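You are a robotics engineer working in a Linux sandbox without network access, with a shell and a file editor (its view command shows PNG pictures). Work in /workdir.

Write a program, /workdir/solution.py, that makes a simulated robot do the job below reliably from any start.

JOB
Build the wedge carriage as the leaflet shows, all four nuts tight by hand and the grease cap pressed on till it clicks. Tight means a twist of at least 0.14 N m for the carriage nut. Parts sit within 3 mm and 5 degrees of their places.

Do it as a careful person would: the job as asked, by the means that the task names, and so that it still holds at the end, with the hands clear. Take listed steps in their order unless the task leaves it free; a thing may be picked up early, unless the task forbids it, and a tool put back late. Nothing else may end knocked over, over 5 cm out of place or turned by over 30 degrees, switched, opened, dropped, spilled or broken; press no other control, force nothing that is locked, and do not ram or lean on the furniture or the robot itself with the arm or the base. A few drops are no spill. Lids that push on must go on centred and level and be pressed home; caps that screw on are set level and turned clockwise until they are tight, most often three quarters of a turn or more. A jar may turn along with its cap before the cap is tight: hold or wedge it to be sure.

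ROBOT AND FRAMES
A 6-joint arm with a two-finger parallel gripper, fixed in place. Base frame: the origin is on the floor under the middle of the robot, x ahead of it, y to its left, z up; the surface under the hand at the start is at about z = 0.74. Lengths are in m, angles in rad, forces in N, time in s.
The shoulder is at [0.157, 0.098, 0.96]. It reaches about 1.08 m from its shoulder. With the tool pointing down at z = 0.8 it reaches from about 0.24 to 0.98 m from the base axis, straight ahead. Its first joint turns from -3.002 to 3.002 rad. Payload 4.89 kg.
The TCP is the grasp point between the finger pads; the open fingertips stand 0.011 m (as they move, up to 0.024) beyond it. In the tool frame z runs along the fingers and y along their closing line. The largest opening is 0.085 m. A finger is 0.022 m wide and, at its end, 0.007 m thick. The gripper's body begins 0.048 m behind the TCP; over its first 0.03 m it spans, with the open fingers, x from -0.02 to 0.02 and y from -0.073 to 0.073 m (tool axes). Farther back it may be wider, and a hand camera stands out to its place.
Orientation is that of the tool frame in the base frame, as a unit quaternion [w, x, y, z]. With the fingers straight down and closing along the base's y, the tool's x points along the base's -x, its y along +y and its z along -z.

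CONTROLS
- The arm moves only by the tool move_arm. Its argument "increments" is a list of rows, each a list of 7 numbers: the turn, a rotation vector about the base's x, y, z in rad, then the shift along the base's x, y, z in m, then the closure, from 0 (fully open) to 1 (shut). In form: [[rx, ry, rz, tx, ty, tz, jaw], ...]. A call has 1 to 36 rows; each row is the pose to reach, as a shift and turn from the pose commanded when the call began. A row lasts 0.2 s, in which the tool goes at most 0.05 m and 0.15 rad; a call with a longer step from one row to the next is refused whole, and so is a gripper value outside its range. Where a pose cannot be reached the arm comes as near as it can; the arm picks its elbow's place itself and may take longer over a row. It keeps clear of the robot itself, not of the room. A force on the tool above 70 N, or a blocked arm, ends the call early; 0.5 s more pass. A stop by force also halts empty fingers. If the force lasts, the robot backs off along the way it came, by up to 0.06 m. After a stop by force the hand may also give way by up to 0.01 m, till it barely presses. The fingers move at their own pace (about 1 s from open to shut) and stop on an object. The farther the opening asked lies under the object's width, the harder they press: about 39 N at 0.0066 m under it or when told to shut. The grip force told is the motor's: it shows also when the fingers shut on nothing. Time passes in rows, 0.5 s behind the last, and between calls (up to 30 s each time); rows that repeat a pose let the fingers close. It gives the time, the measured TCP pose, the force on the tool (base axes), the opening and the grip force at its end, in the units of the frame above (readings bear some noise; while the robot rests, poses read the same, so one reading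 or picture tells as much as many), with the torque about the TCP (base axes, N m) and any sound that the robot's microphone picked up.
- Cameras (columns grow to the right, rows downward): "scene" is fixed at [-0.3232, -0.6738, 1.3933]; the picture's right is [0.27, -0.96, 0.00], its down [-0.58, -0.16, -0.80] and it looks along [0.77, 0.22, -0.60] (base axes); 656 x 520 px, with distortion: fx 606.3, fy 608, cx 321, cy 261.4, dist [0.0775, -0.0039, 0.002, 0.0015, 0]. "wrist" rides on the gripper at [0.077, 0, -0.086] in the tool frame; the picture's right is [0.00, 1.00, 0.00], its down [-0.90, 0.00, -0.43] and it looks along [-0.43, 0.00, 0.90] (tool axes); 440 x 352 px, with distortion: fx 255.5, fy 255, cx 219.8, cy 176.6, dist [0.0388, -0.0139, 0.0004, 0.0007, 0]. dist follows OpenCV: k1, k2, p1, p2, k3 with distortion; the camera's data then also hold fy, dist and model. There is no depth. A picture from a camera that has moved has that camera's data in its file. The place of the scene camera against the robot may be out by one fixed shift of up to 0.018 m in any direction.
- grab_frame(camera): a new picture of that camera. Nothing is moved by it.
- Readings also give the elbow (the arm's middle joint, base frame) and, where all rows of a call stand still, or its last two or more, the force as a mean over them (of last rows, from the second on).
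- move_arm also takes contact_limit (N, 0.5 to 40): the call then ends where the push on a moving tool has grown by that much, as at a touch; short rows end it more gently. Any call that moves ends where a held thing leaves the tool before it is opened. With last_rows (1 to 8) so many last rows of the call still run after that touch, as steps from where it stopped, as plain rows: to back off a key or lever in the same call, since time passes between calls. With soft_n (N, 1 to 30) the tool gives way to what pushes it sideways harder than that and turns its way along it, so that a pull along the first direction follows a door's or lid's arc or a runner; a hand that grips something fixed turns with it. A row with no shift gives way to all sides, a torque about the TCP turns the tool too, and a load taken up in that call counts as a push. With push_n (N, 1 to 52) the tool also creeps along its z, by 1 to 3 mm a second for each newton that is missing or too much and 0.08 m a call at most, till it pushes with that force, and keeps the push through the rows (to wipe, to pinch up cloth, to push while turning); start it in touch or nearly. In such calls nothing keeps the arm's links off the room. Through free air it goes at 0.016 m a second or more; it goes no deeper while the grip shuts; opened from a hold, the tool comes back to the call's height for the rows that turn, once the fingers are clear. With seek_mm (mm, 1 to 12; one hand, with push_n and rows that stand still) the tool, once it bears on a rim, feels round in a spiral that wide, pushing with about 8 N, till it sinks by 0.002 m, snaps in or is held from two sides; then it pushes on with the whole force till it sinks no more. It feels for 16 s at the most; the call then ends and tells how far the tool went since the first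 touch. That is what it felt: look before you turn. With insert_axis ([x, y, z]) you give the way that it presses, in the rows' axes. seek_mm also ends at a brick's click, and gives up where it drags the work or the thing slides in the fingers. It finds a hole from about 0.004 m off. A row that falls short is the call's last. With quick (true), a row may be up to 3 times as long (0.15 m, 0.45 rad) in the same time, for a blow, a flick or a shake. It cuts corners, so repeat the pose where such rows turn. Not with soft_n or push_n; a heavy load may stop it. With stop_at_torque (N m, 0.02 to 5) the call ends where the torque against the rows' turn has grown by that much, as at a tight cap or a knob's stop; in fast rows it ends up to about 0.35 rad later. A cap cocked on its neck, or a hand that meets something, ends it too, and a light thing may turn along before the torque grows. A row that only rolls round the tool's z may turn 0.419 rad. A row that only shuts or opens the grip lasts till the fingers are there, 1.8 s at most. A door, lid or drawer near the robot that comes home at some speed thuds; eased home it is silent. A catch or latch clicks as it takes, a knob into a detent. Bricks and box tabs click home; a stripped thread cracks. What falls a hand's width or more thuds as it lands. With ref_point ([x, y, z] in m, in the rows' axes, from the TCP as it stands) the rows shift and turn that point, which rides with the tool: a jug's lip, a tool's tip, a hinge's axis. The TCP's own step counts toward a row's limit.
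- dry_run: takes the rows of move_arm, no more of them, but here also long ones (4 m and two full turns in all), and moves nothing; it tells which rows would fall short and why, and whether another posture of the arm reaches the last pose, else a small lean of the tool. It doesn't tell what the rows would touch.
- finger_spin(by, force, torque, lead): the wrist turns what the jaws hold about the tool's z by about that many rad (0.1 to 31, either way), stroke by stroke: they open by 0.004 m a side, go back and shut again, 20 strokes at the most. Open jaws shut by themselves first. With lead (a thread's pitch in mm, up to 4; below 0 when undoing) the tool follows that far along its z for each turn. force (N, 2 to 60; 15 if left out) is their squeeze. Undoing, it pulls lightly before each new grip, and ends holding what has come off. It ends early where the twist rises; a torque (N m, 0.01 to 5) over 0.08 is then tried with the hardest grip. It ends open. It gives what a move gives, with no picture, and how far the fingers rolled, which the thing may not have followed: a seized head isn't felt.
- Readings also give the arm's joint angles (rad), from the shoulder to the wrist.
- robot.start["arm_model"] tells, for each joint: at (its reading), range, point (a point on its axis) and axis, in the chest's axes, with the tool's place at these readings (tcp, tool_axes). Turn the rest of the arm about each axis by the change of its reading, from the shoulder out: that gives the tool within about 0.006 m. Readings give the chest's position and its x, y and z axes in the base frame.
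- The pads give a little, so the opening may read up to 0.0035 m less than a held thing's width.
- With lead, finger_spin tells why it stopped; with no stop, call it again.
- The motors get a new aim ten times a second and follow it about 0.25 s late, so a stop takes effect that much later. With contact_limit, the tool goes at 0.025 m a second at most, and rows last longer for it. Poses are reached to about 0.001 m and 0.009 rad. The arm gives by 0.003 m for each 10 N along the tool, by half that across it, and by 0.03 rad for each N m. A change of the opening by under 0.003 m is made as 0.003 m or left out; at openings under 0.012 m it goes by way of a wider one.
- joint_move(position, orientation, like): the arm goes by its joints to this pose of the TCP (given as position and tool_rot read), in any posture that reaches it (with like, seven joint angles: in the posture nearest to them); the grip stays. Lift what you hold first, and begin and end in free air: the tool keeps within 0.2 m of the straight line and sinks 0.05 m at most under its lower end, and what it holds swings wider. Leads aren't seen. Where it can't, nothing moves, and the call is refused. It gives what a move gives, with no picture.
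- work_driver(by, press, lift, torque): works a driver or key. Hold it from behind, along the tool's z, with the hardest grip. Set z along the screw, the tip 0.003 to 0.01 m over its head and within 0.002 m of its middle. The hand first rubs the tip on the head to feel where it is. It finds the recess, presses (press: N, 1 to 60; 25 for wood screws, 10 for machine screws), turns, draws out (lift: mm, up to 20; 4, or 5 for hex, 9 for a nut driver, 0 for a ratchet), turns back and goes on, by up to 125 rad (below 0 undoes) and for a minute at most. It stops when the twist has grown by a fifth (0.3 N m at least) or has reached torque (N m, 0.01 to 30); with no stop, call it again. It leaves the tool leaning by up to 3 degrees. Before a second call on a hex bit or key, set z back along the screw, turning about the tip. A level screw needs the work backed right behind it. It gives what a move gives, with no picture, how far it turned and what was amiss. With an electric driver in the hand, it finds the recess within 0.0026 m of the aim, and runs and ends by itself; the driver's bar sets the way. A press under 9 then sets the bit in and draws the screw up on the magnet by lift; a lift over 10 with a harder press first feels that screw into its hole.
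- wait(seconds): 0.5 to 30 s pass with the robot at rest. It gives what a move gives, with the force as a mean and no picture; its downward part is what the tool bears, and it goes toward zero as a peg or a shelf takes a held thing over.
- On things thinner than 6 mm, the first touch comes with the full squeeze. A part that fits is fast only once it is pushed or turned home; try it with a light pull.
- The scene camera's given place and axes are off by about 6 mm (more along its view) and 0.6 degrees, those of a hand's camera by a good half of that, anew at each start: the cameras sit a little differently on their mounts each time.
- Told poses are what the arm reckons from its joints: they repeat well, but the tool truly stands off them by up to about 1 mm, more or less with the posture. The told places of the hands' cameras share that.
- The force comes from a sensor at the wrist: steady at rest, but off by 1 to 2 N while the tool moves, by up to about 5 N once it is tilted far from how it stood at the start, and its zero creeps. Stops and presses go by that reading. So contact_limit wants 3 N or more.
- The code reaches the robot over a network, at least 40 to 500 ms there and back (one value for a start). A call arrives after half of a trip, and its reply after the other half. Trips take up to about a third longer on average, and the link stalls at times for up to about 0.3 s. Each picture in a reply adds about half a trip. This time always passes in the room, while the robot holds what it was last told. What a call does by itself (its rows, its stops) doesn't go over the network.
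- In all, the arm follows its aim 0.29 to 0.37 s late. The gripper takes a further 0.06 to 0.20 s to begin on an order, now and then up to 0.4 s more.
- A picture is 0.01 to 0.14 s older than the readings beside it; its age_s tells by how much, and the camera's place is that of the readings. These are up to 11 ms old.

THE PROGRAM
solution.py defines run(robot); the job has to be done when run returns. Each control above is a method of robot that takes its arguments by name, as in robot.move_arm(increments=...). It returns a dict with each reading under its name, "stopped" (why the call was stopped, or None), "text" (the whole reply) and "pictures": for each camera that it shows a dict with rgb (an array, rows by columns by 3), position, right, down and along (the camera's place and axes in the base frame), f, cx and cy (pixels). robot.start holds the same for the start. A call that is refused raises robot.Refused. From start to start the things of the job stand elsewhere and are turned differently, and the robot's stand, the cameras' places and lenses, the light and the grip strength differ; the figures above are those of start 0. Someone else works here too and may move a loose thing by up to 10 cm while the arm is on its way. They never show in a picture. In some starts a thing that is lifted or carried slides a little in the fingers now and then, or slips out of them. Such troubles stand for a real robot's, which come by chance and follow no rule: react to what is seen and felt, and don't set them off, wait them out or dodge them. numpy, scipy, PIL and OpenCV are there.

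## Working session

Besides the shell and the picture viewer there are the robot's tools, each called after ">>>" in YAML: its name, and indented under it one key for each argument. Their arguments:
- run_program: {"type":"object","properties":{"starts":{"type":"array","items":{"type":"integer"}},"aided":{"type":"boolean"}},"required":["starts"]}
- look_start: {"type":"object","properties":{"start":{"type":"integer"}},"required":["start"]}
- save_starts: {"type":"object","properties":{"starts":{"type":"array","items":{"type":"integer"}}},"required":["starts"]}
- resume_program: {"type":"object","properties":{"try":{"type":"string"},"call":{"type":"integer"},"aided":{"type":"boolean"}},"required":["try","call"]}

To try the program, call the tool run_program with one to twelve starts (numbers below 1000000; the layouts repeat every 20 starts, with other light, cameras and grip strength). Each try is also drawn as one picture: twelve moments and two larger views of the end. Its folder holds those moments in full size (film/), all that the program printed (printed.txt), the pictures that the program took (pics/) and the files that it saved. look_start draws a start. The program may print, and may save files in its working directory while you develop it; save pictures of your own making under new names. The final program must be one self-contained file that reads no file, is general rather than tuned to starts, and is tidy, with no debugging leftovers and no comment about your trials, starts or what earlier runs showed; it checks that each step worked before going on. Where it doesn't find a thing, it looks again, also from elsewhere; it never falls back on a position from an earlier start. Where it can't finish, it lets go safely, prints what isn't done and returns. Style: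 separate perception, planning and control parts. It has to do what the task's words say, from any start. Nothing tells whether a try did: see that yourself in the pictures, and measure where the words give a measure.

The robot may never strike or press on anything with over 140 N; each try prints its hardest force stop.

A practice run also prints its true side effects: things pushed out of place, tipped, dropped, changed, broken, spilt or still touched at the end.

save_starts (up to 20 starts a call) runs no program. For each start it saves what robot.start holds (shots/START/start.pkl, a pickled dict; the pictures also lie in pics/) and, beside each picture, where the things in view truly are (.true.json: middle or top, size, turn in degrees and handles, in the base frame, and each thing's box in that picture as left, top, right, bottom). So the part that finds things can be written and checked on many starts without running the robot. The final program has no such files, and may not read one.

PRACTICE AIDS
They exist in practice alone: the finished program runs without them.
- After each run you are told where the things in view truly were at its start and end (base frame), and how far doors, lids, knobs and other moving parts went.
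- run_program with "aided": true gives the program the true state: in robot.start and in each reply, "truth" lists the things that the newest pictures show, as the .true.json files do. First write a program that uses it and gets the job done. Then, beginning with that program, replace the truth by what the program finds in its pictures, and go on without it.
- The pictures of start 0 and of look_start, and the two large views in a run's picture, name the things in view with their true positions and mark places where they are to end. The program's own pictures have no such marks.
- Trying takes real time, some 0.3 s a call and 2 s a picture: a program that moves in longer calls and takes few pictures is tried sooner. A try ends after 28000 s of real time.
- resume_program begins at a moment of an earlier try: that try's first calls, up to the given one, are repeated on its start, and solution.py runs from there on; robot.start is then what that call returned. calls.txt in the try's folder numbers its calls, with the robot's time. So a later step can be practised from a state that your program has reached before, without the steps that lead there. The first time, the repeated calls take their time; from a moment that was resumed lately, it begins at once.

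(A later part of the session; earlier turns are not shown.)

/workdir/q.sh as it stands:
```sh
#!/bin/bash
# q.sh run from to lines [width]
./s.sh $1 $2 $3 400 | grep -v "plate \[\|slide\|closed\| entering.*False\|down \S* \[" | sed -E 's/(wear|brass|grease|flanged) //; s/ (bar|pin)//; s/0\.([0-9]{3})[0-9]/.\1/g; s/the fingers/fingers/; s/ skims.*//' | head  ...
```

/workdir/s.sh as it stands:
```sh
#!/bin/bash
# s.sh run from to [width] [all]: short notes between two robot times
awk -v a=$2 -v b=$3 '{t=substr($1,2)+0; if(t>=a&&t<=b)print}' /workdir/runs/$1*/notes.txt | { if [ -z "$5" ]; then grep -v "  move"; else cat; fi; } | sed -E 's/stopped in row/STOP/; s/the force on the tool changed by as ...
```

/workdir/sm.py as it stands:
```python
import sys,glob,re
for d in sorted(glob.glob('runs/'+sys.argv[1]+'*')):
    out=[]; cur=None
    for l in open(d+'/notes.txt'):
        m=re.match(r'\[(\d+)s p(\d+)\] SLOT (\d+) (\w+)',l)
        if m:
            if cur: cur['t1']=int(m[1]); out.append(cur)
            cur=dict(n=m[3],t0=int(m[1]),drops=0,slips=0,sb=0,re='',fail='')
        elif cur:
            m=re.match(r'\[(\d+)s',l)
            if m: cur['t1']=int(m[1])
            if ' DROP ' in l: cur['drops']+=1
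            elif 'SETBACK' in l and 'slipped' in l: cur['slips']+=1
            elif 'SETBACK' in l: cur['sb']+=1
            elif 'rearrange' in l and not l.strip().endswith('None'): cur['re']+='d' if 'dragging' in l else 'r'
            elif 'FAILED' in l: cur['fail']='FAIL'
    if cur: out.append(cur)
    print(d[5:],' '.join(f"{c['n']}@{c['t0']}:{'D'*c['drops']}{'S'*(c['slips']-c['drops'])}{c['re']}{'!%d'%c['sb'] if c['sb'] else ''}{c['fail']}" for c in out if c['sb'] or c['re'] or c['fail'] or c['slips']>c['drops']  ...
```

```bash
cd /workdir; cat src/c_find.py; cat src/e_arm.py
```

```text
# ---- finding things -------------------------------------------------------------------

class Layout:
    """What is known of the bench."""

    def __init__(self):
        self.plate = self.board = self.leaflet = None
        self.loose = []
        self.filled = []
        self.bench = None       # a top view that tells where the bench is
        self.shunned = []       # the tool's poses that have been used for the slot in work

    @property
    def fitted(self):
        return [Thing(slot.kind, self.plate.pose @ slot.pose) for slot in self.filled]

    @property
    def fixtures(self):
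        return [thing for thing in (self.plate, self.board, self.leaflet) if thing] + self.fitted

    def things(self, without=None):
        return [thing for thing in self.fixtures + self.loose if thing is not without]

    def solids(self, without=None):
        return [box(4, 4, BENCH_Z - 0.2, BENCH_Z)] + [solid for thing in self.things(without) for solid in thing.solids]

    def round_about(self, thing):
        """What is in the way when a thing is handled."""
        return Obstacles(self.solids(thing), self.shunned)

    def known(self, kind):
        """The loose parts of a kind, the likest and handiest first."""
        return sorted((thing for thing in self.loose if thing.kind is kind),
                      key=lambda thing: -thing.worth - 0.3 * thing.upright)

    def empty(self, *kinds):
        """The slots that are still to be filled, in their order; only those for some kinds, if any are named."""
        return [slot for slot in SLOTS if slot not in self.filled and (slot.kind in kinds or not kinds)]

    def in_holes(self, points):
        """Whether points are down in one of the plate's empty holes and pockets."""
        points = carry(inverse(self.plate.pose), points)
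        hollows = [slot.kind.body[-1].at(slot.pose) for slot in self.empty(PAD, DOWEL, BUSH)]
        near = np.min([np.ones(len(points))] + [hollow.distances(points) for hollow in hollows], 0) < 2 * MM
        return near & (points[:, 2] < PLATE_TOP - MM)

    def bears(self, places, level):
        """Whether a part can rest on this level at these places."""
        points = np.concatenate([places[..., :2], np.full_like(places[..., :1], BENCH_Z + 5 * MM)], -1)

        def over(thing, margin):
            if thing is None:
                return np.zeros(points.shape[:-1], bool)
            return np.min([solid.distances(points) for solid in thing.solids[:2]], 0) < margin

        if level == RACK_TOP:
            return over(self.board, 0) | (self.board is None)
        if level == BOARD_TOP:
            return over(self.board, 0.002)
        return ~(over(self.board, -0.004) | over(self.plate, -0.004) | over(self.leaflet, 0.003))


def overlaps(thing, others):
    return any(solid.distances(a.middle) < 1.5 * MM
               for other in others for a, b in ((thing, other), (other, thing)) for solid in b.solids)


def alike(thing, other):
    return (np.linalg.norm(thing.middle - other.middle) < 2 * MM
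            and abs(thing.tilt - other.tilt) < (2 if thing.kind.is_bar else 12) * DEG)


def likest(things):
    return max(filter(None, things), key=lambda thing: thing.worth, default=None)


def distinct(found, others):
    """The finds that aren't in the place of a better one or of another thing, the likest first."""
    kept = []
    for thing in sorted(found, key=lambda thing: -thing.worth):
        if not overlaps(thing, others + kept):
            kept.append(thing)
    return kept


class Sight:
    """Some pictures of an area of the bench, and what can be found in them."""

    def __init__(self, pictures, centre, half, cell):
        self.pictures, self.centre, self.half, self.cell = pictures, centre, half, cell
        self._views = {}

    def view(self, height, coarse=1):
        cell = self.cell * coarse
        key = round(height / (4 * cell)), coarse
        if key not in self._views:
            self._views[key] = TopView(self.pictures, self.centre, self.half, BENCH_Z + key[0] * 4 * cell, cell)
        return self._views[key]

    def nearest(self, place, count):
        """The pictures that show a place best."""
        showing = [p for p in self.pictures if p.shows(p.project([place]))[0]]
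        return sorted(showing, key=lambda p: np.linalg.norm(p.place - place))[:count]

    def plate(self):
        view, hulls = self.view(PLATE_TOP, 3), [face.corners for face in PLATE.faces[:2]]
        scores = functools.partial(view.contrast, hulls, "blue")
        for _, place, yaw in view.peaks(scores, np.arange(0, 360, 6) * DEG, 0.3, 0.1, 4):
            for picture in self.nearest(place, 3):
                fit = fit_shape(PLATE.faces, flat_pose(*place[:2], BENCH_Z, yaw), [picture],
                                (0.02, 0.02, 0.005, 0.01, 0.01, 0.1), (14, 9, 5, 3, 2))
                if fit.match > 0.6 and fit.seen > 0.5:
                    return Thing(PLATE, flat_pose(*fit.pose[:2, 3], BENCH_Z, bearing(fit.pose[:, 0])))
        return None

    def leaflet(self):
        """Told by its foot: a strip of paper with wood before it and at both ends."""
        view, yaws = self.view(0, 3), np.arange(0, 360, 4) * DEG
        strips = ([block(0.41, 0.012, 0, 0, 0, 0.01)], [block(0.41, 0.01, 0, 0, 0, -0.009)],
                  [block(0.02, 0.02, 0, 0, x, 0.0) for x in (-0.235, 0.235)])

        def scores(yaw):
            paper, before, ends = [view.footprint(strip, yaw) == 0 for strip in strips]
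            return view.mean("white", paper) * view.mean("wood", before) * view.mean("wood", ends)

        found = []
        for score, place, yaw in view.peaks(scores, yaws, 0.1, 0.03, 5):
            fit = fit_shape(LEAFLET.faces, flat_pose(*place[:2], BENCH_Z, yaw), self.nearest(place, 6),
                            (0.02, 0.02, 0, 0, 0, 0.1), (16, 10, 6, 3, 2))
            found.append(Thing(LEAFLET, fit.pose, (score + fit.match) / 2))
        return likest(found)

    def board(self, shims):
        """Told by a shim on its rack."""
        poses = [shim.pose @ inverse(flat_pose(*rack, RACK_TOP, yaw))
                 for shim in shims for rack in RACKS for yaw in (-np.pi / 2, np.pi / 2)]
        fits = [fit_shape(BOARD.faces, pose, self.nearest(pose[:3, 3], 6), (0.003, 0.003, 0.001, 0, 0, 0.02),
                          (3, 2, 1.5)) for pose in poses]
        best = max(fits, key=lambda fit: fit.match, default=None)
        return Thing(BOARD, best.pose) if best and best.match > 0.6 else None

    def parts(self, kind, layout):
        """Whatever else looks like a part of this kind that rests on the bench or the board, the likest first."""
        others = [thing for thing in layout.things() if (thing.kind, kind) != (BOARD, WASHER)]
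        found = []
        for tilt in (0.0, *kind.toppled):
            rest = resting(kind, tilt)
            hulls = [carry(rest, solid.corners) for solid in kind.body]
            lying = abs(rest[2, 2]) < 0.9
            yaws = np.arange(0, 180, 6 if kind.is_bar else 15) * DEG if kind.is_bar or lying else [0.0]
            height = np.vstack(hulls)[:, 2].max() * (0.7 if lying else 1)
            for level in [0.0, BOARD_TOP] + [RACK_TOP] * (kind in (SHIM, WASHER)):
                view = self.view(level + height, 2 if kind.is_bar else 1)
                allowed = cv2.resize(np.float32(layout.bears(view.places(3), level)), (view.size, view.size))
                peaks = view.peaks(lambda yaw: view.contrast(hulls, kind.colour, yaw) * allowed, yaws, 0.15, kind.width, 16)
                for score, place, yaw in peaks:
                    ground = flat_pose(*place[:2], BENCH_Z + level, yaw)
                    if not overlaps(Thing(kind, ground @ rest), others) and len(self.nearest(place, 2)) == 2:
                        found.append(self._fitted(kind, ground, rest, self.nearest(place, 4), score))
        return distinct(found, others)

    @staticmethod
    def _fitted(kind, ground, rest, pictures, score):
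        lying = abs(rest[2, 2]) < 0.9
        two_ways = kind is KEEPER or lying and kind is BUSH
        spread = (0.003, 0.003, 0.0007, 0, 0, 0.2 if kind.period or lying else 0)
        reaches = (6, 3, 1.5, 1.5) if kind.width > 0.025 or lying else (3, 2, 1.5)
        starts = [ground @ flat_pose(0, 0, 0, extra) @ rest
                  for extra in ((0, np.pi) if two_ways else (0, np.pi / 6) if kind is NUT else (0,))]
        fit = max((fit_shape(Thing(kind, rest).faces, start, pictures, spread, reaches) for start in starts),
                  key=lambda fit: fit.worth)
        off_level = (fit.pose - starts[0])[2, 3]
        worth = (0.8 * fit.worth + 0.2 * score) * np.interp(abs(off_level), (2 * MM, 5 * MM), (1, 0.6))
        return Thing(kind, shifted(fit.pose, -off_level * UP), worth)

    def strays(self, kind, layout, hints):
        """Whatever else looks like a part of this kind, however it lies, the likest first."""
        cloud = Cloud(kind, self.pictures, layout, self.centre, self.half, max(2.5 * self.cell, 1.5 * MM))
        ground = Obstacles(layout.solids())

        def rated(thing):
            """Beside its edges, it counts whether a part is strange there, and whether it rests on something."""
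            filled = cloud.scores(thing.middle[None], thing.pose[:3, :3])[0]
            hovering = 0.0 if layout.in_holes(thing.skin).any() else ground.least(thing.skin)
            share = np.interp(filled, (0, 0.25), (0.5, 0.95)) * np.interp(hovering / MM, (-6, -2, 2, 6), (0.6, 1, 1, 0.5))
            if any(alike(thing, hint) for hint in hints):
                share = max(share, np.interp(filled, (0, 0.1), (0.65, 0.95)))
            elif overlaps(thing, layout.things()[2:]):
                share = 0.0
            return Thing(kind, thing.pose, thing.worth * share)

        found = []
        for guesses in [cloud.guesses(seed) for seed in cloud.seeds(10)] + [[hint] for hint in hints]:
            if guesses[0].worth < 0.08 or len(self.nearest(guesses[0].middle, 2)) < 2:
                continue
            guesses += [guess.at(make_pose(-ground.drop(guess.skin) * UP)) for guess in guesses]
            if kind is KEEPER:
                guesses += [Thing(kind, guess.pose @ flat_pose(0, 0, 0, np.pi)) for guess in guesses]
            pictures = self.nearest(guesses[0].middle, 4)
            if kind is BUSH:
                guesses += [by_its_bore(guess, pictures) for guess in guesses]
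            rough = [freely_fitted(guess, pictures, (10, 6, 3) if kind.is_bar else (5, 3)) for guess in guesses]
            found += [rated(freely_fitted(guess, pictures, (5, 3, 3, 1.5, 1.5)))
                      for guess in sorted(rough, key=lambda thing: -thing.worth)[:4]]
        dice = np.random.default_rng(0)
        for best in distinct(found, [])[:2]:
            for _ in range(40):
                if 0.25 < best.worth < 0.78:
                    tried = freely_fitted(shaken(best, dice), self.nearest(best.middle, 4), (8, 5, 3, 1.5, 1.5))
                    best = likest([best, rated(tried)])
            found.append(best)
        return distinct(found, [])

    def openness(self, cap):
        """How much the pictures that show a cap's underside tell of a dark hole there."""
        total = 0.0
        for picture in self.pictures:
            sight = unit(cap.pose[:3, 3] - picture.place)
            across = unit(np.cross(sight, cap.pose[:3, 2]))
            steps = np.array([-5, -1, 1, 5])[:, None] * across + np.linspace(-1, 1, 5)[:, None, None] * np.cross(sight, across)
            pixels = picture.project(cap.pose[:3, 3] + steps * MM)
            if sight @ cap.pose[:3, 2] > 0.15 and picture.shows(pixels).all():
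                light = sample(picture.tone, pixels)[..., 2]
                total += min((light[:, [0, 3]].min(1) - light[:, 1:3].max(1)).max(), 0.4) - 0.1
        return total

    def find(self, kind, layout, hints):
        """Parts that rest as usual; unless one of them is beyond doubt, also those that lie anyhow."""
        self.pictures = [picture.among(layout.things()) for picture in self.pictures]
        found = self.parts(kind, layout)
        for stray in [] if found and found[0].worth > 0.8 else self.strays(kind, layout, hints):
            twins = [thing for thing in found if alike(thing, stray)]
            if twins:
                twins[0].worth = max(twins[0].worth, stray.worth)
            else:
                found.append(stray)
        if kind is CAP:
            found = [max(cap, cap.flipped(), key=self.openness) for cap in found]
        return distinct(found, [])

    def take_stock(self, layout):
        """Enters in the layout what lies on the bench."""
        layout.bench = self.view(0, 3)
        layout.leaflet = likest([self.leaflet(), layout.leaflet])
        layout.loose = []
        for kind in (SHIM, KEEPER, PAD, SPACER, WASHER, BUSH, NUT, CAP, DOWEL):
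            wanted = len(layout.empty(kind))
            if wanted:
                found = self.parts(kind, layout)
                note("  ", kind.name, " ".join(f"{'' if t.upright else 'L'}{t.worth:.2f}({t.middle[0]:.3f},{t.middle[1]:.3f},{t.middle[2]:.3f})" for t in found[:wanted + 2]))  #dev
                if kind is SHIM:
                    layout.board = self.board(found[:2]) or layout.board
                layout.loose += [thing for thing in found[:wanted] if thing.worth > 0.45]


def plain(faces):
    """The same faces for any background."""
    return [Face(face.corners, ANY, face.mark) for face in faces]


def shaken(thing, dice):
    """A part's pose changed at random, mostly in the ways that pictures leave in doubt."""
    shifts, turns = ((8, 3, 3), (0.4, 0.08, 0.05)) if thing.kind.is_bar else ((2, 2, 2), (0.4, 0.4, 0.4))
    change = dice.normal(0, [np.array(shifts) * MM, turns]) * dice.uniform(0.3, 1.5) @ thing.pose[:3, :3].T
    return Thing(thing.kind, nudged(thing.pose, change.ravel(), thing.kind.height / 2 * UP))


def by_its_bore(guess, pictures):
    """A dark bore is found from farther off than a shiny outline."""
    bores, tilt = [face for face in guess.faces if face.cue == DARK], 0.3 * (abs(guess.pose[2, 2]) < 0.99)
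    return Thing(guess.kind, fit_shape(bores, guess.pose, pictures, (0.006, 0.006, 0.006, tilt, tilt, tilt), (14, 7, 3)).pose)


def freely_fitted(guess, pictures, reaches):
    """The part that fits the pictures near a guess; a round one that is nearly upright is taken as upright."""
    kind = guess.kind
    tilt = 0.2 if kind.is_bar or not guess.upright else 0.0
    faces = guess.faces if kind in (KEEPER, BUSH) else plain(guess.faces)
    fit = fit_shape(faces, guess.pose, pictures, (0.004, 0.004, 0.006, tilt, tilt, 0.2), reaches)
    thing = Thing(kind, fit.pose, fit.worth)
    thing = thing.flipped() if fit.pose[2, 2] < 0 and kind is not BUSH else thing
    if not kind.is_bar and thing.tilt < 8 * DEG:
        thing.pose = flat_pose(*thing.middle - kind.height / 2 * UP, bearing(thing.pose[:, 0]))
    return thing


def held_fit(held, picture, reaches=(4, 2, 1.5, 1.5)):
    """Where a picture shows the part between the fingers. Only a bar shows how it is tilted."""
    picture, kind = picture.from_tool(), held.kind
    if kind.is_bar:
        return fit_shape(plain(kind.faces), held.pose, [picture], (0.004, 0.0004, 0.004, 0.004, 0.06, 0.004), reaches)
    picture.free = np.ones_like(picture.free)
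    return fit_shape(plain(kind.faces), held.pose, [picture], (0.003, 0.0004, 0.0005, 0, 0, 0.1 * (kind is NUT)), reaches)


def slid_fit(held, picture):
    """The same for a part that may have slid far."""
    near = held_fit(held, picture)
    if near.match > 0.75:
        return near
    if held.kind.is_bar:
        far = [held_fit(held, picture, (20, 12, 6, 3, 1.5, 1.5))]
    else:
        far = [held_fit(held.at(make_pose((by * MM, 0, 0))), picture) for by in (-6, -3, 3, 6)]
    best = max(far, key=lambda fit: fit.match)
    return best if best.match > max(near.match + 0.1, 0.6) else near


def image_shift(held, pose, picture):
    """By how many pixels a held part's corners move, on average, if it takes this pose."""
    corners, picture = held.kind.faces[0].corners, picture.from_tool()
    steps = picture.project(carry(pose, corners)) - picture.project(carry(held.pose, corners))
    return np.linalg.norm(steps, axis=1).mean() if held.kind.is_bar else np.linalg.norm(steps.mean(0))


# ======================================================================================
# Control
# ======================================================================================

STIFFNESS = 2600        # N/m, along the tool
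TOLD_MOUNT = make_pose((0.077, 0, -0.0855), Rotation.from_matrix(
    np.array([[0, 1, 0], [-0.9026, 0, -0.4304], [-0.4304, 0, 0.9026]]).T).as_matrix())


class Setback(Exception):
    """A step didn't work."""


class Slip(Setback):
    def __init__(self, part):
        super().__init__(f"the {part.kind.name} has slipped out of the fingers")
        self.part = part


class Short(Setback):
    """The arm can't get to a pose."""


class Missing(Setback):
    """A part isn't anywhere to be seen."""


class Arm:
    """The robot's controls, in terms of poses."""

    def __init__(self, robot):
        self.robot = robot
        self.reading = robot.start
        self.opening = self.width
        self.mount = TOLD_MOUNT
        self.aim = self.pose
        self.held = None        # the part between the fingers, in the tool's frame

    @property
    def pose(self):
        w, x, y, z = self.reading["tool_rot"]
        return make_pose(self.reading["position"], Rotation.from_quat([x, y, z, w]).as_matrix())

    @property
    def width(self):
        return self.reading["width"]

    @property
    def force(self):
        return np.array(self.reading["contact_force"])

    def follow(self, poses, **options):
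        """Goes through poses; tells why it was stopped, if it was."""
        closure = float(np.clip(1 - self.opening / FULL_OPENING, 0, 1))
        for first in range(0, len(poses), 36):
            some, start = poses[first:first + 36], self.aim
            rows = [[*turn_of(pose[:3, :3] @ start[:3, :3].T).tolist(), *(pose - start)[:3, 3].tolist(), closure]
                    for pose in some]
            self.reading = self.robot.move_arm(increments=rows, **options)
            self._track(start, some)
            note("     move", len(rows), options, self.reading["stopped"], "F", self.force, "w", self.width, "off", np.round(difference(self.pose, some[-1]) * 1000, 1), extra_text(self.reading))  #dev
            self._check_grip()
            if "out of reach" in self.reading["text"]:
                raise Short("the arm can't get there")
            if self.reading["stopped"]:
                break
        return self.reading["stopped"]

    def _check_grip(self):
        """The opening tells whether the part is still there, unless it is too thin for that."""
        gone = self.width < self.opening + 1.5 * MM if self.opening else "left the tool" in self.reading["text"]
        if self.held and gone:
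            part, self.held = self.held.at(self.pose), None
            raise Slip(part)

    def _track(self, start, poses):
        """Keeps up with the pose that the robot counts the next move from."""
        self.aim = poses[-1]
        if self.reading["stopped"]:
            self.aim = min(poses, key=lambda pose: np.linalg.norm((pose - self.pose)[:3, 3])).copy()
            self.aim[2, 3] = self.pose[2, 3]
        error = difference(self.pose, self.aim)
        if any(words in self.reading["text"] for words in ("is now the measured one", "out of reach")):
            self.aim = self.pose
        elif np.linalg.norm(error[:3]) > 2.5 * MM or np.linalg.norm(error[3:]) > 0.03:
            self.aim = shifted(self.pose, -UP * self.force[2] / STIFFNESS * (self.force[2] > 3))
        elif np.linalg.norm(self.force) < 8 and np.linalg.norm((start - self.aim)[:3, 3]) > 0.02:
            self.aim = nudged(self.aim, 0.3 * error)

    def go(self, pose, stride=0.045, **options):
        return self.follow(path(self.aim, pose, stride), **options)

    def feel(self, pose, force=5, stride=2 * MM):
        """Moves slowly till it is there or touches something; tells whether it touched."""
        return self.go(pose, stride, contact_limit=force) is not None

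    def is_at(self, pose):
        return np.linalg.norm((self.pose - pose)[:3, 3]) < 2.5 * MM

    def rise(self, by):
        self.go(shifted(self.aim, by * UP), 0.01)

    def push(self, force, **options):
        self.follow([self.aim] * (2 if options else 15), push_n=force, **options)
        self.aim = shifted(self.pose, -UP * self.force[2] / STIFFNESS)

    def grip(self, opening):
        self.opening = opening
        self.follow([self.aim])

    def spin(self, way, torque, lead):
        """Screws what is between the fingers on (1) or off (-1); tells whether it got tight."""
        self.reading = self.robot.finger_spin(by=31 * way, torque=torque, lead=lead * way)
        self.aim, self.opening, self.held = self.pose, self.width, None
        note("     spin", self.reading["stopped"], self.reading["fingers rolled"], "w", self.width, "z", self.pose[2, 3], extra_text(self.reading))  #dev
        return "twist at the wrist rose" in self.reading["text"]

    def look(self):
        shot = self.robot.grab_frame(camera="wrist")["pictures"]["wrist"]
        camera = Rotation.from_matrix(np.c_[shot["right"], shot["down"], shot["along"]]).as_matrix()
        tool = make_pose(self.reading["position"], camera @ TOLD_MOUNT[:3, :3].T)
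        keep(shot, tool, self.mount, self.width)  #dev
        return Picture(shot, tool, self.mount, self.width)
```

```bash
cd /workdir; python sm.py 024; ./q.sh 024_start322 1815 2300 60 200
```

```text
024_start322 1@250:Ddr 2@444:Dr 3@608:Dr 5@873:Dr 6@1010:Dd 7@1126:Dr 8@1294:Dr 9@1436:Dd 10@1556:D!1 11@1709:D!1 12@1819:!12FAIL 18@2036:DDrrr 19@2346:DDr | drops 16 slots 15 end 2532
024_start323 2@354:Drr 3@579:Dr 5@855:Dd!10FAIL 18@1845:DDFAIL 19@2560:DDrrrr | drops 10 slots 8 end 2883
024_start324 1@275:Dr 5@713:DSSSSSS!5FAIL 18@1269:DDSrrdrr!3 19@1988:D!10FAIL | drops 9 slots 8 end 2861
024_start326 2@361:Dr 3@530:Drr 4@740:DSrd!3 6@1144:Dr 7@1312:Sr 8@1458:Dd 9@1586:Dr 10@1729:Drrddddrrrdrdr!11FAIL 18@2340:DDr!8FAIL | drops 14 slots 13 end 3349
024_start328 0@159:Dd 1@312:Dd 2@459:Drr 3@674:Dr 5@959:DSSdd!9FAIL 18@1556:DDrrrrrrrrr!10FAIL 19@3049:Dd!1 | drops 9 slots 8 end 3184
024_start333 0@152:DSd 1@319:DSrr 2@566:Drrrdrrrdrrdr!1 3@1187:Dr 4@1436:Dr!1 5@1570:DS 7@1786:Dr 10@2169:Ddr 11@2327:Dr 12@2461:Ddr 13@2611:DSdr!1 15@3080:Dr 16@3370:D!1 17@3649:DS 18@3983:DSrdd!8FAIL | drops 20 slots 20 end 5244
024_start334 2@364:Drr 3@581:Drr 7@1166:!1FAIL 18@1836:Dr 19@2017:Drr | drops 9 slots 10 end 2195
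[1819s p246] touch True 0.19 [0.1 0.2 0.5]
[1819s p246] SLOT 12 washer real 2013 cpu 204
[1831s p249] search washer 0.06 0.90@0(.360,-.491,.786) TRUE (.361,-.491,.787)@0
[1831s p249] rearrange washer dragging None
[1831s p249] rearrange washer regrasp None
[1831s p249] SETBACK the washer can't be taken where it lies 
[1848s p252] search washer 0.06 0.74@0(.484,-.464,.757) 0.47@80(.533,-.438,.761) TRUE (.484,-.465,.758)@0
[1848s p252] rearrange washer dragging None
[1848s p252] rearrange washer regrasp None
[1848s p252] SETBACK the washer can't be taken where it lies 
[1869s p255] search washer 0.06 0.84@0(.361,-.491,.786) 0.41@87(.352,-.484,.798) TRUE (.361,-.491,.787)@0
[1869s p255] rearrange washer dragging None
[1869s p255] rearrange washer regrasp None
[1869s p255] SETBACK the washer can't be taken where it lies 
[1886s p258] search washer 0.06 0.79@0(.484,-.465,.757) TRUE (.484,-.465,.758)@0
[1886s p258] rearrange washer dragging None
[1886s p258] rearrange washer regrasp None
[1886s p258] SETBACK the washer can't be taken where it lies 
[1906s p261] search washer 0.06 0.89@0(.360,-.491,.786) 0.50@72(.404,-.500,.774) TRUE (.361,-.491,.787)@0
[1906s p261] rearrange washer regrasp None
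[1906s p261] rearrange washer dragging None
[1906s p261] SETBACK the washer can't be taken where it lies 
[1923s p264] search washer 0.06 0.78@0(.484,-.464,.756) TRUE (.484,-.465,.758)@0
[1923s p264] rearrange washer regrasp None
[1923s p264] rearrange washer dragging None
[1923s p264] SETBACK the washer can't be taken where it lies 
[1943s p267] search washer 0.06 0.90@0(.361,-.491,.786) 0.43@76(.352,-.516,.754) TRUE (.361,-.491,.787)@0
[1943s p267] rearrange washer dragging None
[1943s p267] rearrange washer regrasp None
[1943s p267] SETBACK the washer can't be taken where it lies 
[1960s p270] search washer 0.06 0.76@0(.484,-.464,.756) TRUE (.484,-.465,.758)@0
[1960s p270] rearrange washer dragging None
[1960s p270] rearrange washer regrasp None
[1960s p270] SETBACK the washer can't be taken where it lies 
[1982s p273] search washer 0.06 0.89@0(.361,-.491,.786) 0.47@71(.406,-.502,.774) TRUE (.361,-.491,.787)@0
[1982s p273] rearrange washer dragging None
[1982s p273] rearrange washer regrasp None
[1982s p273] SETBACK the washer can't be taken where it lies 
[1999s p276] search washer 0.06 0.80@0(.484,-.464,.756) TRUE (.484,-.465,.758)@0
[1999s p276] rearrange washer dragging None
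[1999s p276] rearrange washer regrasp None
[1999s p276] SETBACK the washer can't be taken where it lies 
[2019s p279] search washer 0.06 0.88@0(.360,-.491,.786) 0.41@85(.408,-.503,.778) TRUE (.361,-.491,.787)@0
[2019s p279] rearrange washer regrasp None
[2019s p279] rearrange washer dragging None
[2019s p279] SETBACK the washer can't be taken where it lies 
[2036s p282] search washer 0.06 0.81@0(.484,-.464,.757) 0.41@69(.480,-.460,.769) TRUE (.484,-.465,.758)@0
[2036s p282] rearrange washer regrasp None
[2036s p282] rearrange washer dragging None
[2036s p282] SETBACK the washer can't be taken where it lies 
[2036s p282] FAILED 12 washer
[2036s p282] SLOT 18 bush real 2300 cpu 306
[2056s p285] search bush 0.06 0.80@0(.446,-.663,.751) TRUE (.446,-.664,.751)@0
[2072s p285] reached [ 0.2 0. -0.4 -1.2 -1.6 -0.8] [ 1. 0.4 -0.6]
[2074s p286] picked bush w .034 at [ 0.02 -0.13 24.1 ] fit [ 0.6 0.2 -1. 0. 0. 0. ] 0.77 136 shift 0.6
[2081s p286] DROP bush 2.00@0(.481,-.584,.823)
[2081s p286] SETBACK the bush has slipped out of fingers 
[2092s p289] search bush 0.19 0.58@180(.400,-.581,.751) TRUE (.400,-.582,.751)@180
[2110s p292] search bush 0.06 0.76@177(.400,-.581,.749) TRUE (.400,-.582,.751)@180
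[2110s p292] rearrange bush regrasp w36 open41 lean2 roll2 mid[-4. -0. 14.] -> lean0 roll0 tilt178 low-2.8 at[ 0.488 -0.614]
```

```bash
cd /workdir; cat k.py; python k.py runs/024_start322 246,247,248,249,250,251 1 3; ./q.sh 024_start322 1556 1820 60 200
```

```text
"""k.py runDir i,j,k [scale] [cols] [crop x0,y0,x1,y1] -> tmp/a.png"""
import sys
from off import *
def kept(d,i):
    shot,tool,mount,width=pickle.load(open(f'{d}/kept/{i}.pkl','rb')); return Picture(shot,tool,mount,width)
if __name__=='__main__':
    d=sys.argv[1]; idx=[int(i) for i in sys.argv[2].split(',')]
    s=float(sys.argv[3]) if len(sys.argv)>3 else 1; cols=int(sys.argv[4]) if len(sys.argv)>4 else 3
    ims=[]
    for i in idx:
        im=show(kept(d,i),[],s,dim=len(sys.argv)>6)
        if len(sys.argv)>5:
            x0,y0,x1,y1=[int(int(v)*s) for v in sys.argv[5].split(',')]; im=im[y0:y1,x0:x1].copy()
        cv2.putText(im,str(i),(5,20),0,0.7,(0,255,255),2); ims.append(im)
    cv2.imwrite('tmp/a.png',tile(ims,cols))
[1556s p204] touch True 0.1 [ 0. -0.4 0.8]
[1556s p204] SLOT 10 washer real 1694 cpu 163
[1568s p207] search washer 0.06 0.90@0(.187,-.604,.764) 0.57@0(.147,-.646,.756) 0.46@0(.228,-.567,.756) 0.46@0(.187,-.607,.756) TRUE (.226,-.565,.764)@0 (.187,-.604,.764)@0 (.147,-.643,.764)@0
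[1576s p207] reached [ 0.4 -0. -0.1 1.6 1.2 -2. ] [ 0.2 -0.4 0.1]
[1577s p208] picked washer w .024 at [-0.08 -0.35 19.9 ] fit [0.4 0.1 0.6 0. 0. 0. ] 0.87 61 shift 1.4
[1584s p208] DROP washer 2.00@0(.392,-.460,.816)
[1584s p208] SETBACK the washer has slipped out of fingers 
[1596s p211] search washer 0.19 0.66@0(.222,-.569,.756) 0.65@0(.264,-.529,.756) 0.44@0(.243,-.308,.741) TRUE (.266,-.526,.764)@0 (.226,-.565,.764)@0 (.361,-.491,.787)@0
[1611s p214] search washer 0.06 0.44@0(.265,-.526,.756) 0.43@0(.226,-.568,.756) TRUE (.266,-.526,.764)@0 (.226,-.565,.764)@0
[1621s p217] search washer 0.06 0.54@0(.227,-.567,.756) 0.43@0(.267,-.529,.756) TRUE (.266,-.526,.764)@0 (.226,-.565,.764)@0
[1632s p220] search washer 0.06 TRUE 
[1646s p223] search washer 0.19 0.91@0(.361,-.490,.787) 0.56@51(.345,-.507,.780) 0.46@46(.360,-.495,.791) 0.44@69(.368,-.470,.801) TRUE (.266,-.526,.764)@0 (.361,-.491,.787)@0
[1660s p226] search washer 0.06 0.88@0(.360,-.491,.786) TRUE (.361,-.491,.787)@0
[1660s p226] rearrange washer dragging None
[1660s p226] rearrange washer regrasp None
[1660s p226] SETBACK the washer can't be taken where it lies 
[1678s p229] search washer 0.06 0.93@0(.266,-.525,.764) 0.61@0(.227,-.567,.756) 0.44@0(.267,-.527,.756) TRUE (.266,-.526,.764)@0 (.226,-.565,.764)@0
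[1687s p229] reached [ 0.4 0.3 0.5 -1.6 1.2 -3.6] [ 0.1 0.2 -0.1]
[1689s p230] picked washer w .023 at [-0.17 -0.4 20.4 ] fit [-0.7 -0. 1.5 0. 0. 0. ] 0.7 60 shift 0.6
[1709s p231] touch True 0.29 [ 0.1 -0.4 0.4]
[1709s p231] SLOT 11 washer real 1878 cpu 188
[1722s p234] search washer 0.06 0.91@0(.147,-.643,.764) 0.42@0(.147,-.645,.756) TRUE (.147,-.643,.764)@0
[1730s p234] reached [ 0.3 -0.2 0.3 -1.4 1.4 1.4] [-0.3 0.3 0. ]
[1732s p235] picked washer w .024 at [ 0.18 -0.26 20.1 ] fit [0.2 0.1 0.5 0. 0. 0. ] 0.95 61 shift 0.9
[1741s p235] DROP washer 2.00@0(.515,-.432,.816)
[1741s p235] SETBACK the washer has slipped out of fingers 
[1753s p238] search washer 0.19 0.81@0(.484,-.465,.756) 0.69@79(.425,-.509,.768) 0.49@81(.379,-.371,.750) 0.47@84(.532,-.412,.767) TRUE (.485,-.314,.787)@0 (.361,-.491,.787)@0 (.484,-.465,.758)@0
[1767s p241] search washer 0.06 0.78@0(.484,-.465,.756) 0.40@79(.533,-.438,.761) TRUE (.484,-.465,.758)@0
[1767s p241] rearrange washer dragging None
[1767s p241] rearrange washer regrasp None
[1767s p241] SETBACK the washer can't be taken where it lies 
[1788s p244] search washer 0.06 0.92@0(.226,-.565,.764) 0.44@0(.226,-.567,.756) TRUE (.226,-.565,.764)@0
[1797s p244] reached [-0.1 0.2 -0. -4.2 1.4 -1.4] [ 0.1 0. -0.3]
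[1799s p245] picked washer w .024 at [-0.1 0.3 19.8] fit [0.3 0.1 0.5 0. 0. 0. ] 0.98 61 shift 1.0
[1819s p246] touch True 0.19 [0.1 0.2 0.5]
[1819s p246] SLOT 12 washer real 2013 cpu 204
```

View /workdir/tmp/a.png

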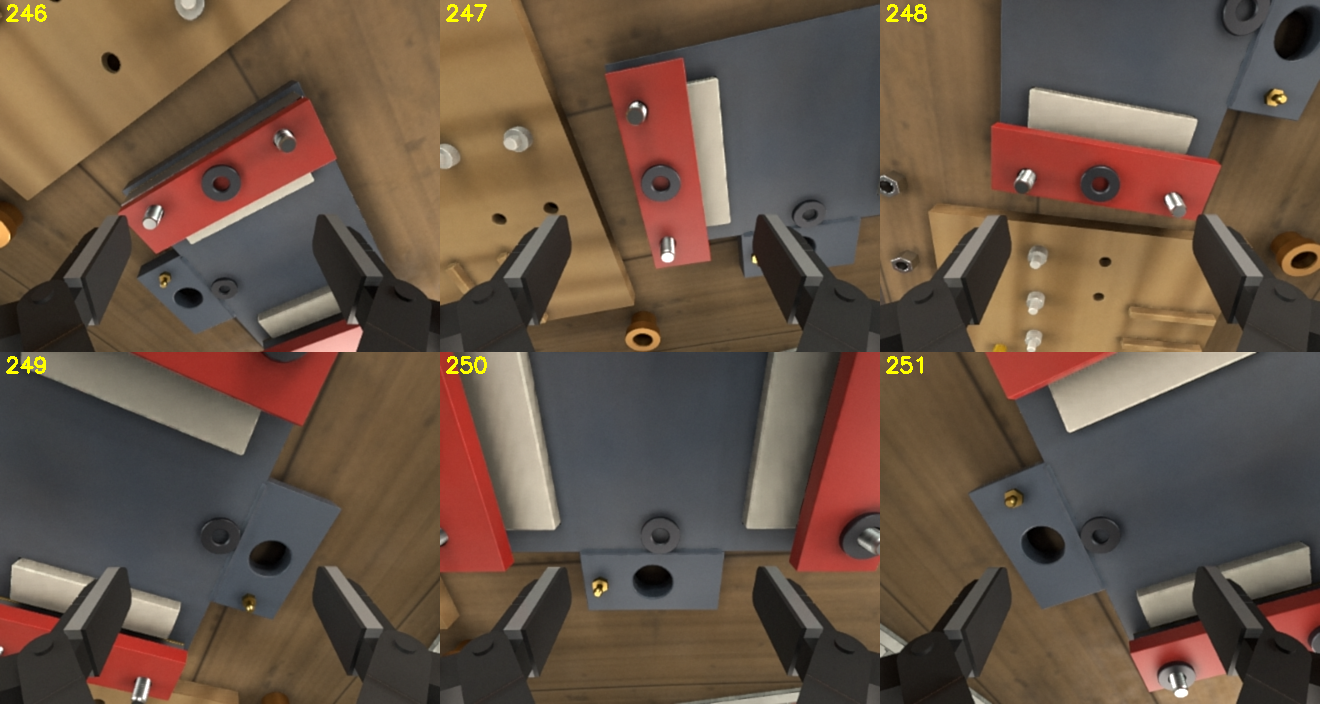

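```bash
cd /workdir; ./q.sh 024_start323 855 1845 45 190; echo; ./q.sh 024_start324 713 1269 60 190
```

```text
[855s p118] touch True 0.12 [ 0. -0.1 0.6]
[855s p118] SLOT 5 shim real 883 cpu 81
[867s p121] search shim 0.08 0.98@0(.348,-.618,.762) TRUE (.348,-.618,.763)@0
[879s p121] reached [-0. -0.2 0.3 0. 0. 2.7] [0.1 0.7 0. ]
[882s p122] picked shim w 0.026 at [ 0.12 -0.18 20.35] fit [ 0.2 -0. 0.2 -0.1 -3.5 2.3] 0.98 265 shift 0.6
[890s p122] DROP shim 2.00@0(.546,-.354,.816)
[890s p122] SETBACK the shim has slipped out of fingers 
[902s p125] search shim 0.19 0.95@1(.532,-.387,.756) TRUE (.419,-.436,.757)@180 (.532,-.387,.757)@0
[921s p128] search shim 0.08 0.94@2(.532,-.387,.756) TRUE (.419,-.436,.757)@180 (.532,-.387,.757)@0
[921s p128] rearrange shim dragging (array([ .532, -.387, .781]), array([-0.018, -0.001, 0. ]))
[946s p128] dragged [-16. -2. -6.] of [-18. -1. 0.] [ 3.9 1.3 13.5]
[960s p131] search shim 0.08 0.95@2(.515,-.389,.757) 0.50@67(.553,-.395,.769) TRUE (.419,-.436,.757)@180 (.515,-.389,.757)@0
[960s p131] rearrange shim dragging None
[960s p131] rearrange shim regrasp None
[960s p131] SETBACK the shim can't be taken where it lies 
[981s p134] search shim 0.08 0.95@2(.515,-.389,.756) 0.46@68(.552,-.395,.770) TRUE (.419,-.436,.757)@180 (.515,-.389,.757)@0
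[981s p134] rearrange shim dragging None
[981s p134] rearrange shim regrasp None
[981s p134] SETBACK the shim can't be taken where it lies 
[1001s p137] search shim 0.08 0.95@2(.515,-.389,.756) 0.47@69(.546,-.402,.769) TRUE (.419,-.436,.757)@180 (.515,-.389,.757)@0
[1001s p137] rearrange shim regrasp None
[1001s p137] rearrange shim dragging None
[1001s p137] SETBACK the shim can't be taken where it lies 
[1022s p140] search shim 0.08 0.95@2(.515,-.389,.756) 0.43@69(.555,-.393,.770) TRUE (.419,-.436,.757)@180 (.515,-.389,.757)@0
[1022s p140] rearrange shim dragging None
[1022s p140] rearrange shim regrasp None
[1022s p140] SETBACK the shim can't be taken where it lies 
[1042s p143] search shim 0.08 0.94@2(.515,-.389,.756) 0.47@69(.546,-.403,.768) TRUE (.419,-.436,.757)@180 (.515,-.389,.757)@0
[1042s p143] rearrange shim dragging None
[1042s p143] rearrange shim regrasp None
[1042s p143] SETBACK the shim can't be taken where it lies 
[1062s p146] search shim 0.08 0.95@2(.515,-.389,.756) 0.48@67(.555,-.393,.769) TRUE (.419,-.436,.757)@180 (.515,-.389,.757)@0
[1062s p146] rearrange shim regrasp None
[1062s p146] rearrange shim dragging None
[1062s p146] SETBACK the shim can't be taken where it lies 
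[1082s p149] search shim 0.08 0.95@2(.515,-.389,.757) 0.48@66(.552,-.396,.769) TRUE (.419,-.436,.757)@180 (.515,-.389,.757)@0
[1082s p149] rearrange shim dragging None
[1082s p149] rearrange shim regrasp None
[1082s p149] SETBACK the shim can't be taken where it lies 
[1102s p152] search shim 0.08 0.95@2(.515,-.389,.757) TRUE (.419,-.436,.757)@180 (.515,-.389,.757)@0
[1102s p152] rearrange shim dragging None
[1102s p152] rearrange shim regrasp None
[1102s p152] SETBACK the shim can't be taken where it lies 
[1122s p155] search shim 0.08 0.94@2(.515,-.389,.756) 0.43@66(.568,-.379,.769) TRUE (.419,-.436,.757)@180 (.515,-.389,.757)@0
[1122s p155] rearrange shim regrasp None

[713s p107] touch True 0.22 [ 1.1 -0.8 1. ]
[713s p107] SLOT 5 shim real 717 cpu 75
[726s p110] search shim 0.08 0.92@0(.358,-.662,.762) TRUE (.358,-.663,.763)@0
[736s p110] reached [-0.3 0.1 0. -0.8 1.8 1.2] [ 0.7 -0.5 0.8]
[737s p111] picked shim w .026 at [ 0.17 0.34 20.05] fit [ 0.2 -0.1 -0.9 0.1 5.4 -1.2] 0.92 238 shift 0.5
[748s p111] DROP shim 2.00@49(.434,-.328,.866)
[748s p111] SETBACK the shim has slipped out of fingers 
[761s p114] search shim 0.19 0.95@1(.470,-.371,.757) 0.75@74(.453,-.364,.771) 0.59@76(.436,-.376,.789) TRUE (.565,-.420,.757)@0 (.471,-.371,.757)@180
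[779s p117] search shim 0.08 0.95@1(.470,-.371,.757) TRUE (.565,-.420,.757)@0 (.471,-.371,.757)@180
[797s p117] reached [-0.2 0. -2.3 0.4 -4.4 -0.4] [-0.1 -0.2 5. ]
[799s p118] picked shim w .025 at [-10.03 -0.32 22.9 ] fit [ 0.4 -0.2 0.5 -1.4 9.1 8.9] 1.0 170 shift 2.0
[801s p118] SETBACK the shim has slipped out of fingers 
[814s p121] search shim 0.19 0.93@0(.469,-.369,.757) 0.40@86(.459,-.362,.739) TRUE (.565,-.420,.757)@0 (.470,-.369,.757)@180
[830s p124] search shim 0.08 0.95@1(.469,-.369,.757) 0.45@81(.469,-.353,.770) TRUE (.565,-.420,.757)@0 (.470,-.369,.757)@180
[848s p124] reached [ 0.1 -0.2 -1.8 -0.6 1.3 -0.4] [ 1.1 -0.3 1.1]
[852s p124] SETBACK the shim isn't between fingers as it should be 
[865s p127] search shim 0.08 0.94@1(.466,-.367,.757) TRUE (.565,-.420,.757)@0 (.467,-.368,.757)@180
[887s p127] reached [ 0.3 0. -1.9 -2.5 -2.3 0.3] [ 0.5 -1.2 1.7]
[889s p128] picked shim w .024 at [-3.15 -0.68 26.14] fit [ 0.2 -0.8 0.6 -0.9 6.2 7.5] 1.0 195 shift 2.0
[890s p128] SETBACK the shim has slipped out of fingers 
[904s p131] search shim 0.19 0.94@0(.460,-.361,.757) TRUE (.565,-.420,.757)@0 (.461,-.362,.757)@180
[920s p134] search shim 0.08 0.95@1(.460,-.361,.757) 0.59@68(.458,-.374,.745) 0.44@79(.470,-.373,.744) 0.41@63(.457,-.374,.769) TRUE (.565,-.420,.757)@0 (.461,-.362,.757)@180
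[940s p134] reached [ 0.4 -0.2 -2.1 -4.2 -4.9 3.9] [-0.1 -0.1 4.3]
[944s p134] SETBACK the shim isn't between fingers as it should be 
[956s p137] search shim 0.08 0.94@1(.458,-.359,.757) 0.49@81(.452,-.350,.770) TRUE (.565,-.420,.757)@0 (.459,-.360,.757)@180
[979s p137] reached [ 0.4 -0. -1.9 -2.3 -1.7 2.7] [ 0.7 -0.1 2. ]
[981s p138] picked shim w .025 at [10.45 -0.75 23.02] fit [ -0.5 -0.2 0.2 -7.5 3.4 -13.5] 0.87 204 shift 2.9
[982s p138] SETBACK the shim has slipped out of fingers 
[996s p141] search shim 0.19 0.94@0(.456,-.357,.757) TRUE (.565,-.420,.757)@0 (.457,-.358,.757)@180
[1013s p144] search shim 0.08 0.94@1(.456,-.357,.757) 0.56@72(.464,-.361,.745) 0.53@87(.459,-.372,.745) TRUE (.565,-.420,.757)@0 (.457,-.358,.757)@180
[1031s p144] reached [ 0.4 0.2 -2. 3.5 1.7 1.4] [ 0. -1.5 1.4]
[1035s p144] SETBACK the shim isn't between fingers as it should be 
[1048s p147] search shim 0.08 0.94@1(.454,-.356,.757) TRUE (.565,-.420,.757)@0 (.455,-.356,.757)@180
[1068s p147] reached [ 0.2 -0.1 -2.1 -3.5 0.8 2.8] [ 0. -1.3 1.8]
[1070s p148] picked shim w .025 at [-10.4 -0.67 22.85] fit [ 0.3 -0.2 0.3 -0.6 6. 3.3] 0.99 164 shift 1.2
[1072s p148] SETBACK the shim has slipped out of fingers 
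[1084s p151] search shim 0.19 0.95@1(.453,-.354,.757) TRUE (.565,-.420,.757)@0 (.454,-.354,.757)@180
[1102s p154] search shim 0.08 0.95@1(.453,-.354,.757) 0.55@85(.442,-.346,.770) TRUE (.565,-.420,.757)@0 (.454,-.354,.757)@180
[1121s p154] reached [ 0.4 0. -1.5 0.1 4.6 0.3] [ 1.3 -0.5 -1. ]
[1123s p155] picked shim w .024 at [10.86 -0.42 23.26] fit [-0.5 -0.4 -0. -4.5 6.4 -9.3] 0.9 203 shift 2.3
[1124s p155] SETBACK the shim has slipped out of fingers 
[1137s p158] search shim 0.19 0.93@1(.451,-.352,.757) TRUE (.565,-.420,.757)@0 (.451,-.352,.757)@180
[1155s p161] search shim 0.08 0.94@1(.450,-.352,.757) 0.53@77(.457,-.367,.745) TRUE (.565,-.420,.757)@0 (.451,-.352,.757)@180
[1174s p161] reached [ 0.6 0.3 -2.1 -0.8 1. 1.7] [-0.3 -0.9 2.9]
[1176s p162] picked shim w .025 at [-3.41 -0.82 25.91] fit [ 0.1 -0.1 0.4 1.4 4.8 -10.7] 1.0 187 shift 1.6
[1177s p162] SETBACK the shim has slipped out of fingers 
[1190s p165] search shim 0.19 0.93@0(.448,-.349,.757) 0.42@85(.449,-.370,.744) TRUE (.565,-.420,.757)@0 (.449,-.350,.757)@180
[1208s p168] search shim 0.08 0.95@1(.448,-.349,.757) 0.51@89(.458,-.357,.744) TRUE (.565,-.420,.757)@0 (.449,-.350,.757)@180
[1226s p168] reached [-0.1 0.3 -1.3 -4.9 3.2 4.7] [-0.1 -1.3 1.9]
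[1230s p168] SETBACK the shim isn't between fingers as it should be 
[1243s p171] search shim 0.08 0.93@1(.446,-.347,.757) 0.41@79(.459,-.357,.743) TRUE (.565,-.420,.757)@0 (.447,-.348,.757)@180
[1266s p171] reached [-0. 0. -1.4 0.9 -1.6 5.5] [ 1. -1.3 -0.7]
[1269s p171] SETBACK the shim isn't between fingers as it should be 
[1269s p171] FAILED 5 shim
[1269s p171] SLOT 18 bush real 1396 cpu 219
```

```bash
cd /workdir; ./s.sh 024_start324 779 803 220 all | cut -c1-220; ./s.sh 024_start324 835 853 220 all | cut -c1-220; grep -n "def finger_reach" -A8 src/*.py; grep -l "skims True" runs/02[0-4]*/notes.txt 2>/dev/null | head -30; ls runs/024_start324 | head -20
```

```text
[779s p116] move 13 {} None F [-0.3 -0.9 0.1] w 0.0848 off [-0. -0.1 0. -5.6 1. 5.1] 
[779s p117] search brass shim 0.08 0.95@1(0.4704,-0.3713,0.7574) TRUE (0.5650,-0.4200,0.7570)@0 (0.4710,-0.3710,0.7570)@180
[791s p117] move 10 {} None F [ 0.4 -0.7 1.6] w 0.0403 off [ 0.1 -0.5 0.1 -0.1 -2.5 -2.1] 
[792s p117] move 1 {} None F [ 0. -0.8 1.7] w 0.0403 off [ 0.1 -0.5 0.2 -0.1 -2.5 -2.1] 
[795s p117] move 10 {'contact_limit': 6} None F [ 0.4 -1. 1.7] w 0.0403 off [ 0.2 -0.5 0.2 -0.1 -2.5 -2.1] 
[797s p117] move 6 {'contact_limit': 4} None F [-0.1 -0.2 5. ] w 0.0403 off [-0.1 -0. 0.7 0.4 -4.4 -0.4] 
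[797s p117] reached [-0.2 0. -2.3 0.4 -4.4 -0.4] [-0.1 -0.2 5. ] skims True opening 0.04
[799s p117] move 1 {} None F [ 1.1 -0.9 6.6] w 0.0251 off [-0.2 -0.6 1.9 -1.4 -5.2 -0.8] 
[799s p117] closed 0.0251 of 0.026
[799s p118] picked brass shim w 0.0251 at [-10.03 -0.32 22.9 ] fit [ 0.4 -0.2 0.5 -1.4 9.1 8.9] 1.0 170 shift 2.0
[801s p118] move 4 {} STOP 3: the held thing left the tool; the commanded pose is now the measured one F [ 0.7 -1. 1.4] w 0.0182 off [ 0.4 0.1 -26. -0.1 -2.5 -2.1] 
[801s p118] SETBACK the brass shim has slipped out of the fingers 
[802s p118] move 2 {} None F [ 0. -0.9 1.2] w 0.0182 off [-0.3 -0.3 -0.1 1.8 0.8 0.4] 
[842s p124] move 10 {} None F [ 1.5 -0.6 -1. ] w 0.0403 off [ 0.1 0.6 -0.2 -0.6 1.3 -0.4] 
[843s p124] move 1 {} None F [ 1.9 -0.2 -1. ] w 0.0403 off [ 0.1 0.5 -0.1 -0.6 1.3 -0.4] 
[846s p124] move 10 {'contact_limit': 6} None F [ 1.6 -0.3 -1. ] w 0.0403 off [ 0.1 -0.1 0.1 -0.6 1.3 -0.4] 
[848s p124] move 6 {'contact_limit': 4} None F [ 1.1 -0.3 1.1] w 0.0403 off [ 0.1 -0.2 1.2 -0.6 1.3 -0.4] 
[848s p124] reached [ 0.1 -0.2 -1.8 -0.6 1.3 -0.4] [ 1.1 -0.3 1.1] skims True opening 0.04
[850s p124] move 1 {} STOP 1: the held thing left the tool; the commanded pose is now the measured one F [ 2.2 -1.1 0.8] w 0.0185 off [ 0.3 0.1 3.2 -1.6 -1.3 0.1] 
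[850s p124] closed 0.0185 of 0.026
[852s p124] move 1 {} None F [ 1.5 -0.8 -1.5] w 0.0403 off [-0.1 0. -0.1 0. 0. 0. ] 
[852s p124] SETBACK the brass shim isn't between the fingers as it should be 
src/b_see.py:7:def finger_reach(opening):
src/b_see.py-8-    """How far the fingertips stand beyond the TCP at this opening."""
src/b_see.py-9-    link = 57 * MM
src/b_see.py-10-    return 24.3 * MM - link + np.sqrt(link ** 2 - (opening / 2 - 5.3 * MM) ** 2)
src/b_see.py-11-
src/b_see.py-12-
src/b_see.py-13-def finger_hulls(opening):
src/b_see.py-14-    """Convex pieces, in the tool's frame, that hold the fingers and their links."""
src/b_see.py-15-    tip, half = finger_reach(opening), opening / 2
runs/021_start301/notes.txt
runs/021_start305/notes.txt
runs/021_start306/notes.txt
runs/024_start322/notes.txt
runs/024_start323/notes.txt
runs/024_start324/notes.txt
runs/024_start326/notes.txt
runs/024_start328/notes.txt
runs/024_start333/notes.txt
calls.txt
film
film.png
kept
notes.txt
pics
printed.txt
solution.py
state0.pkl
state1.pkl
state18.pkl
state19.pkl
state2.pkl
state3.pkl
state4.pkl
state5.pkl
```

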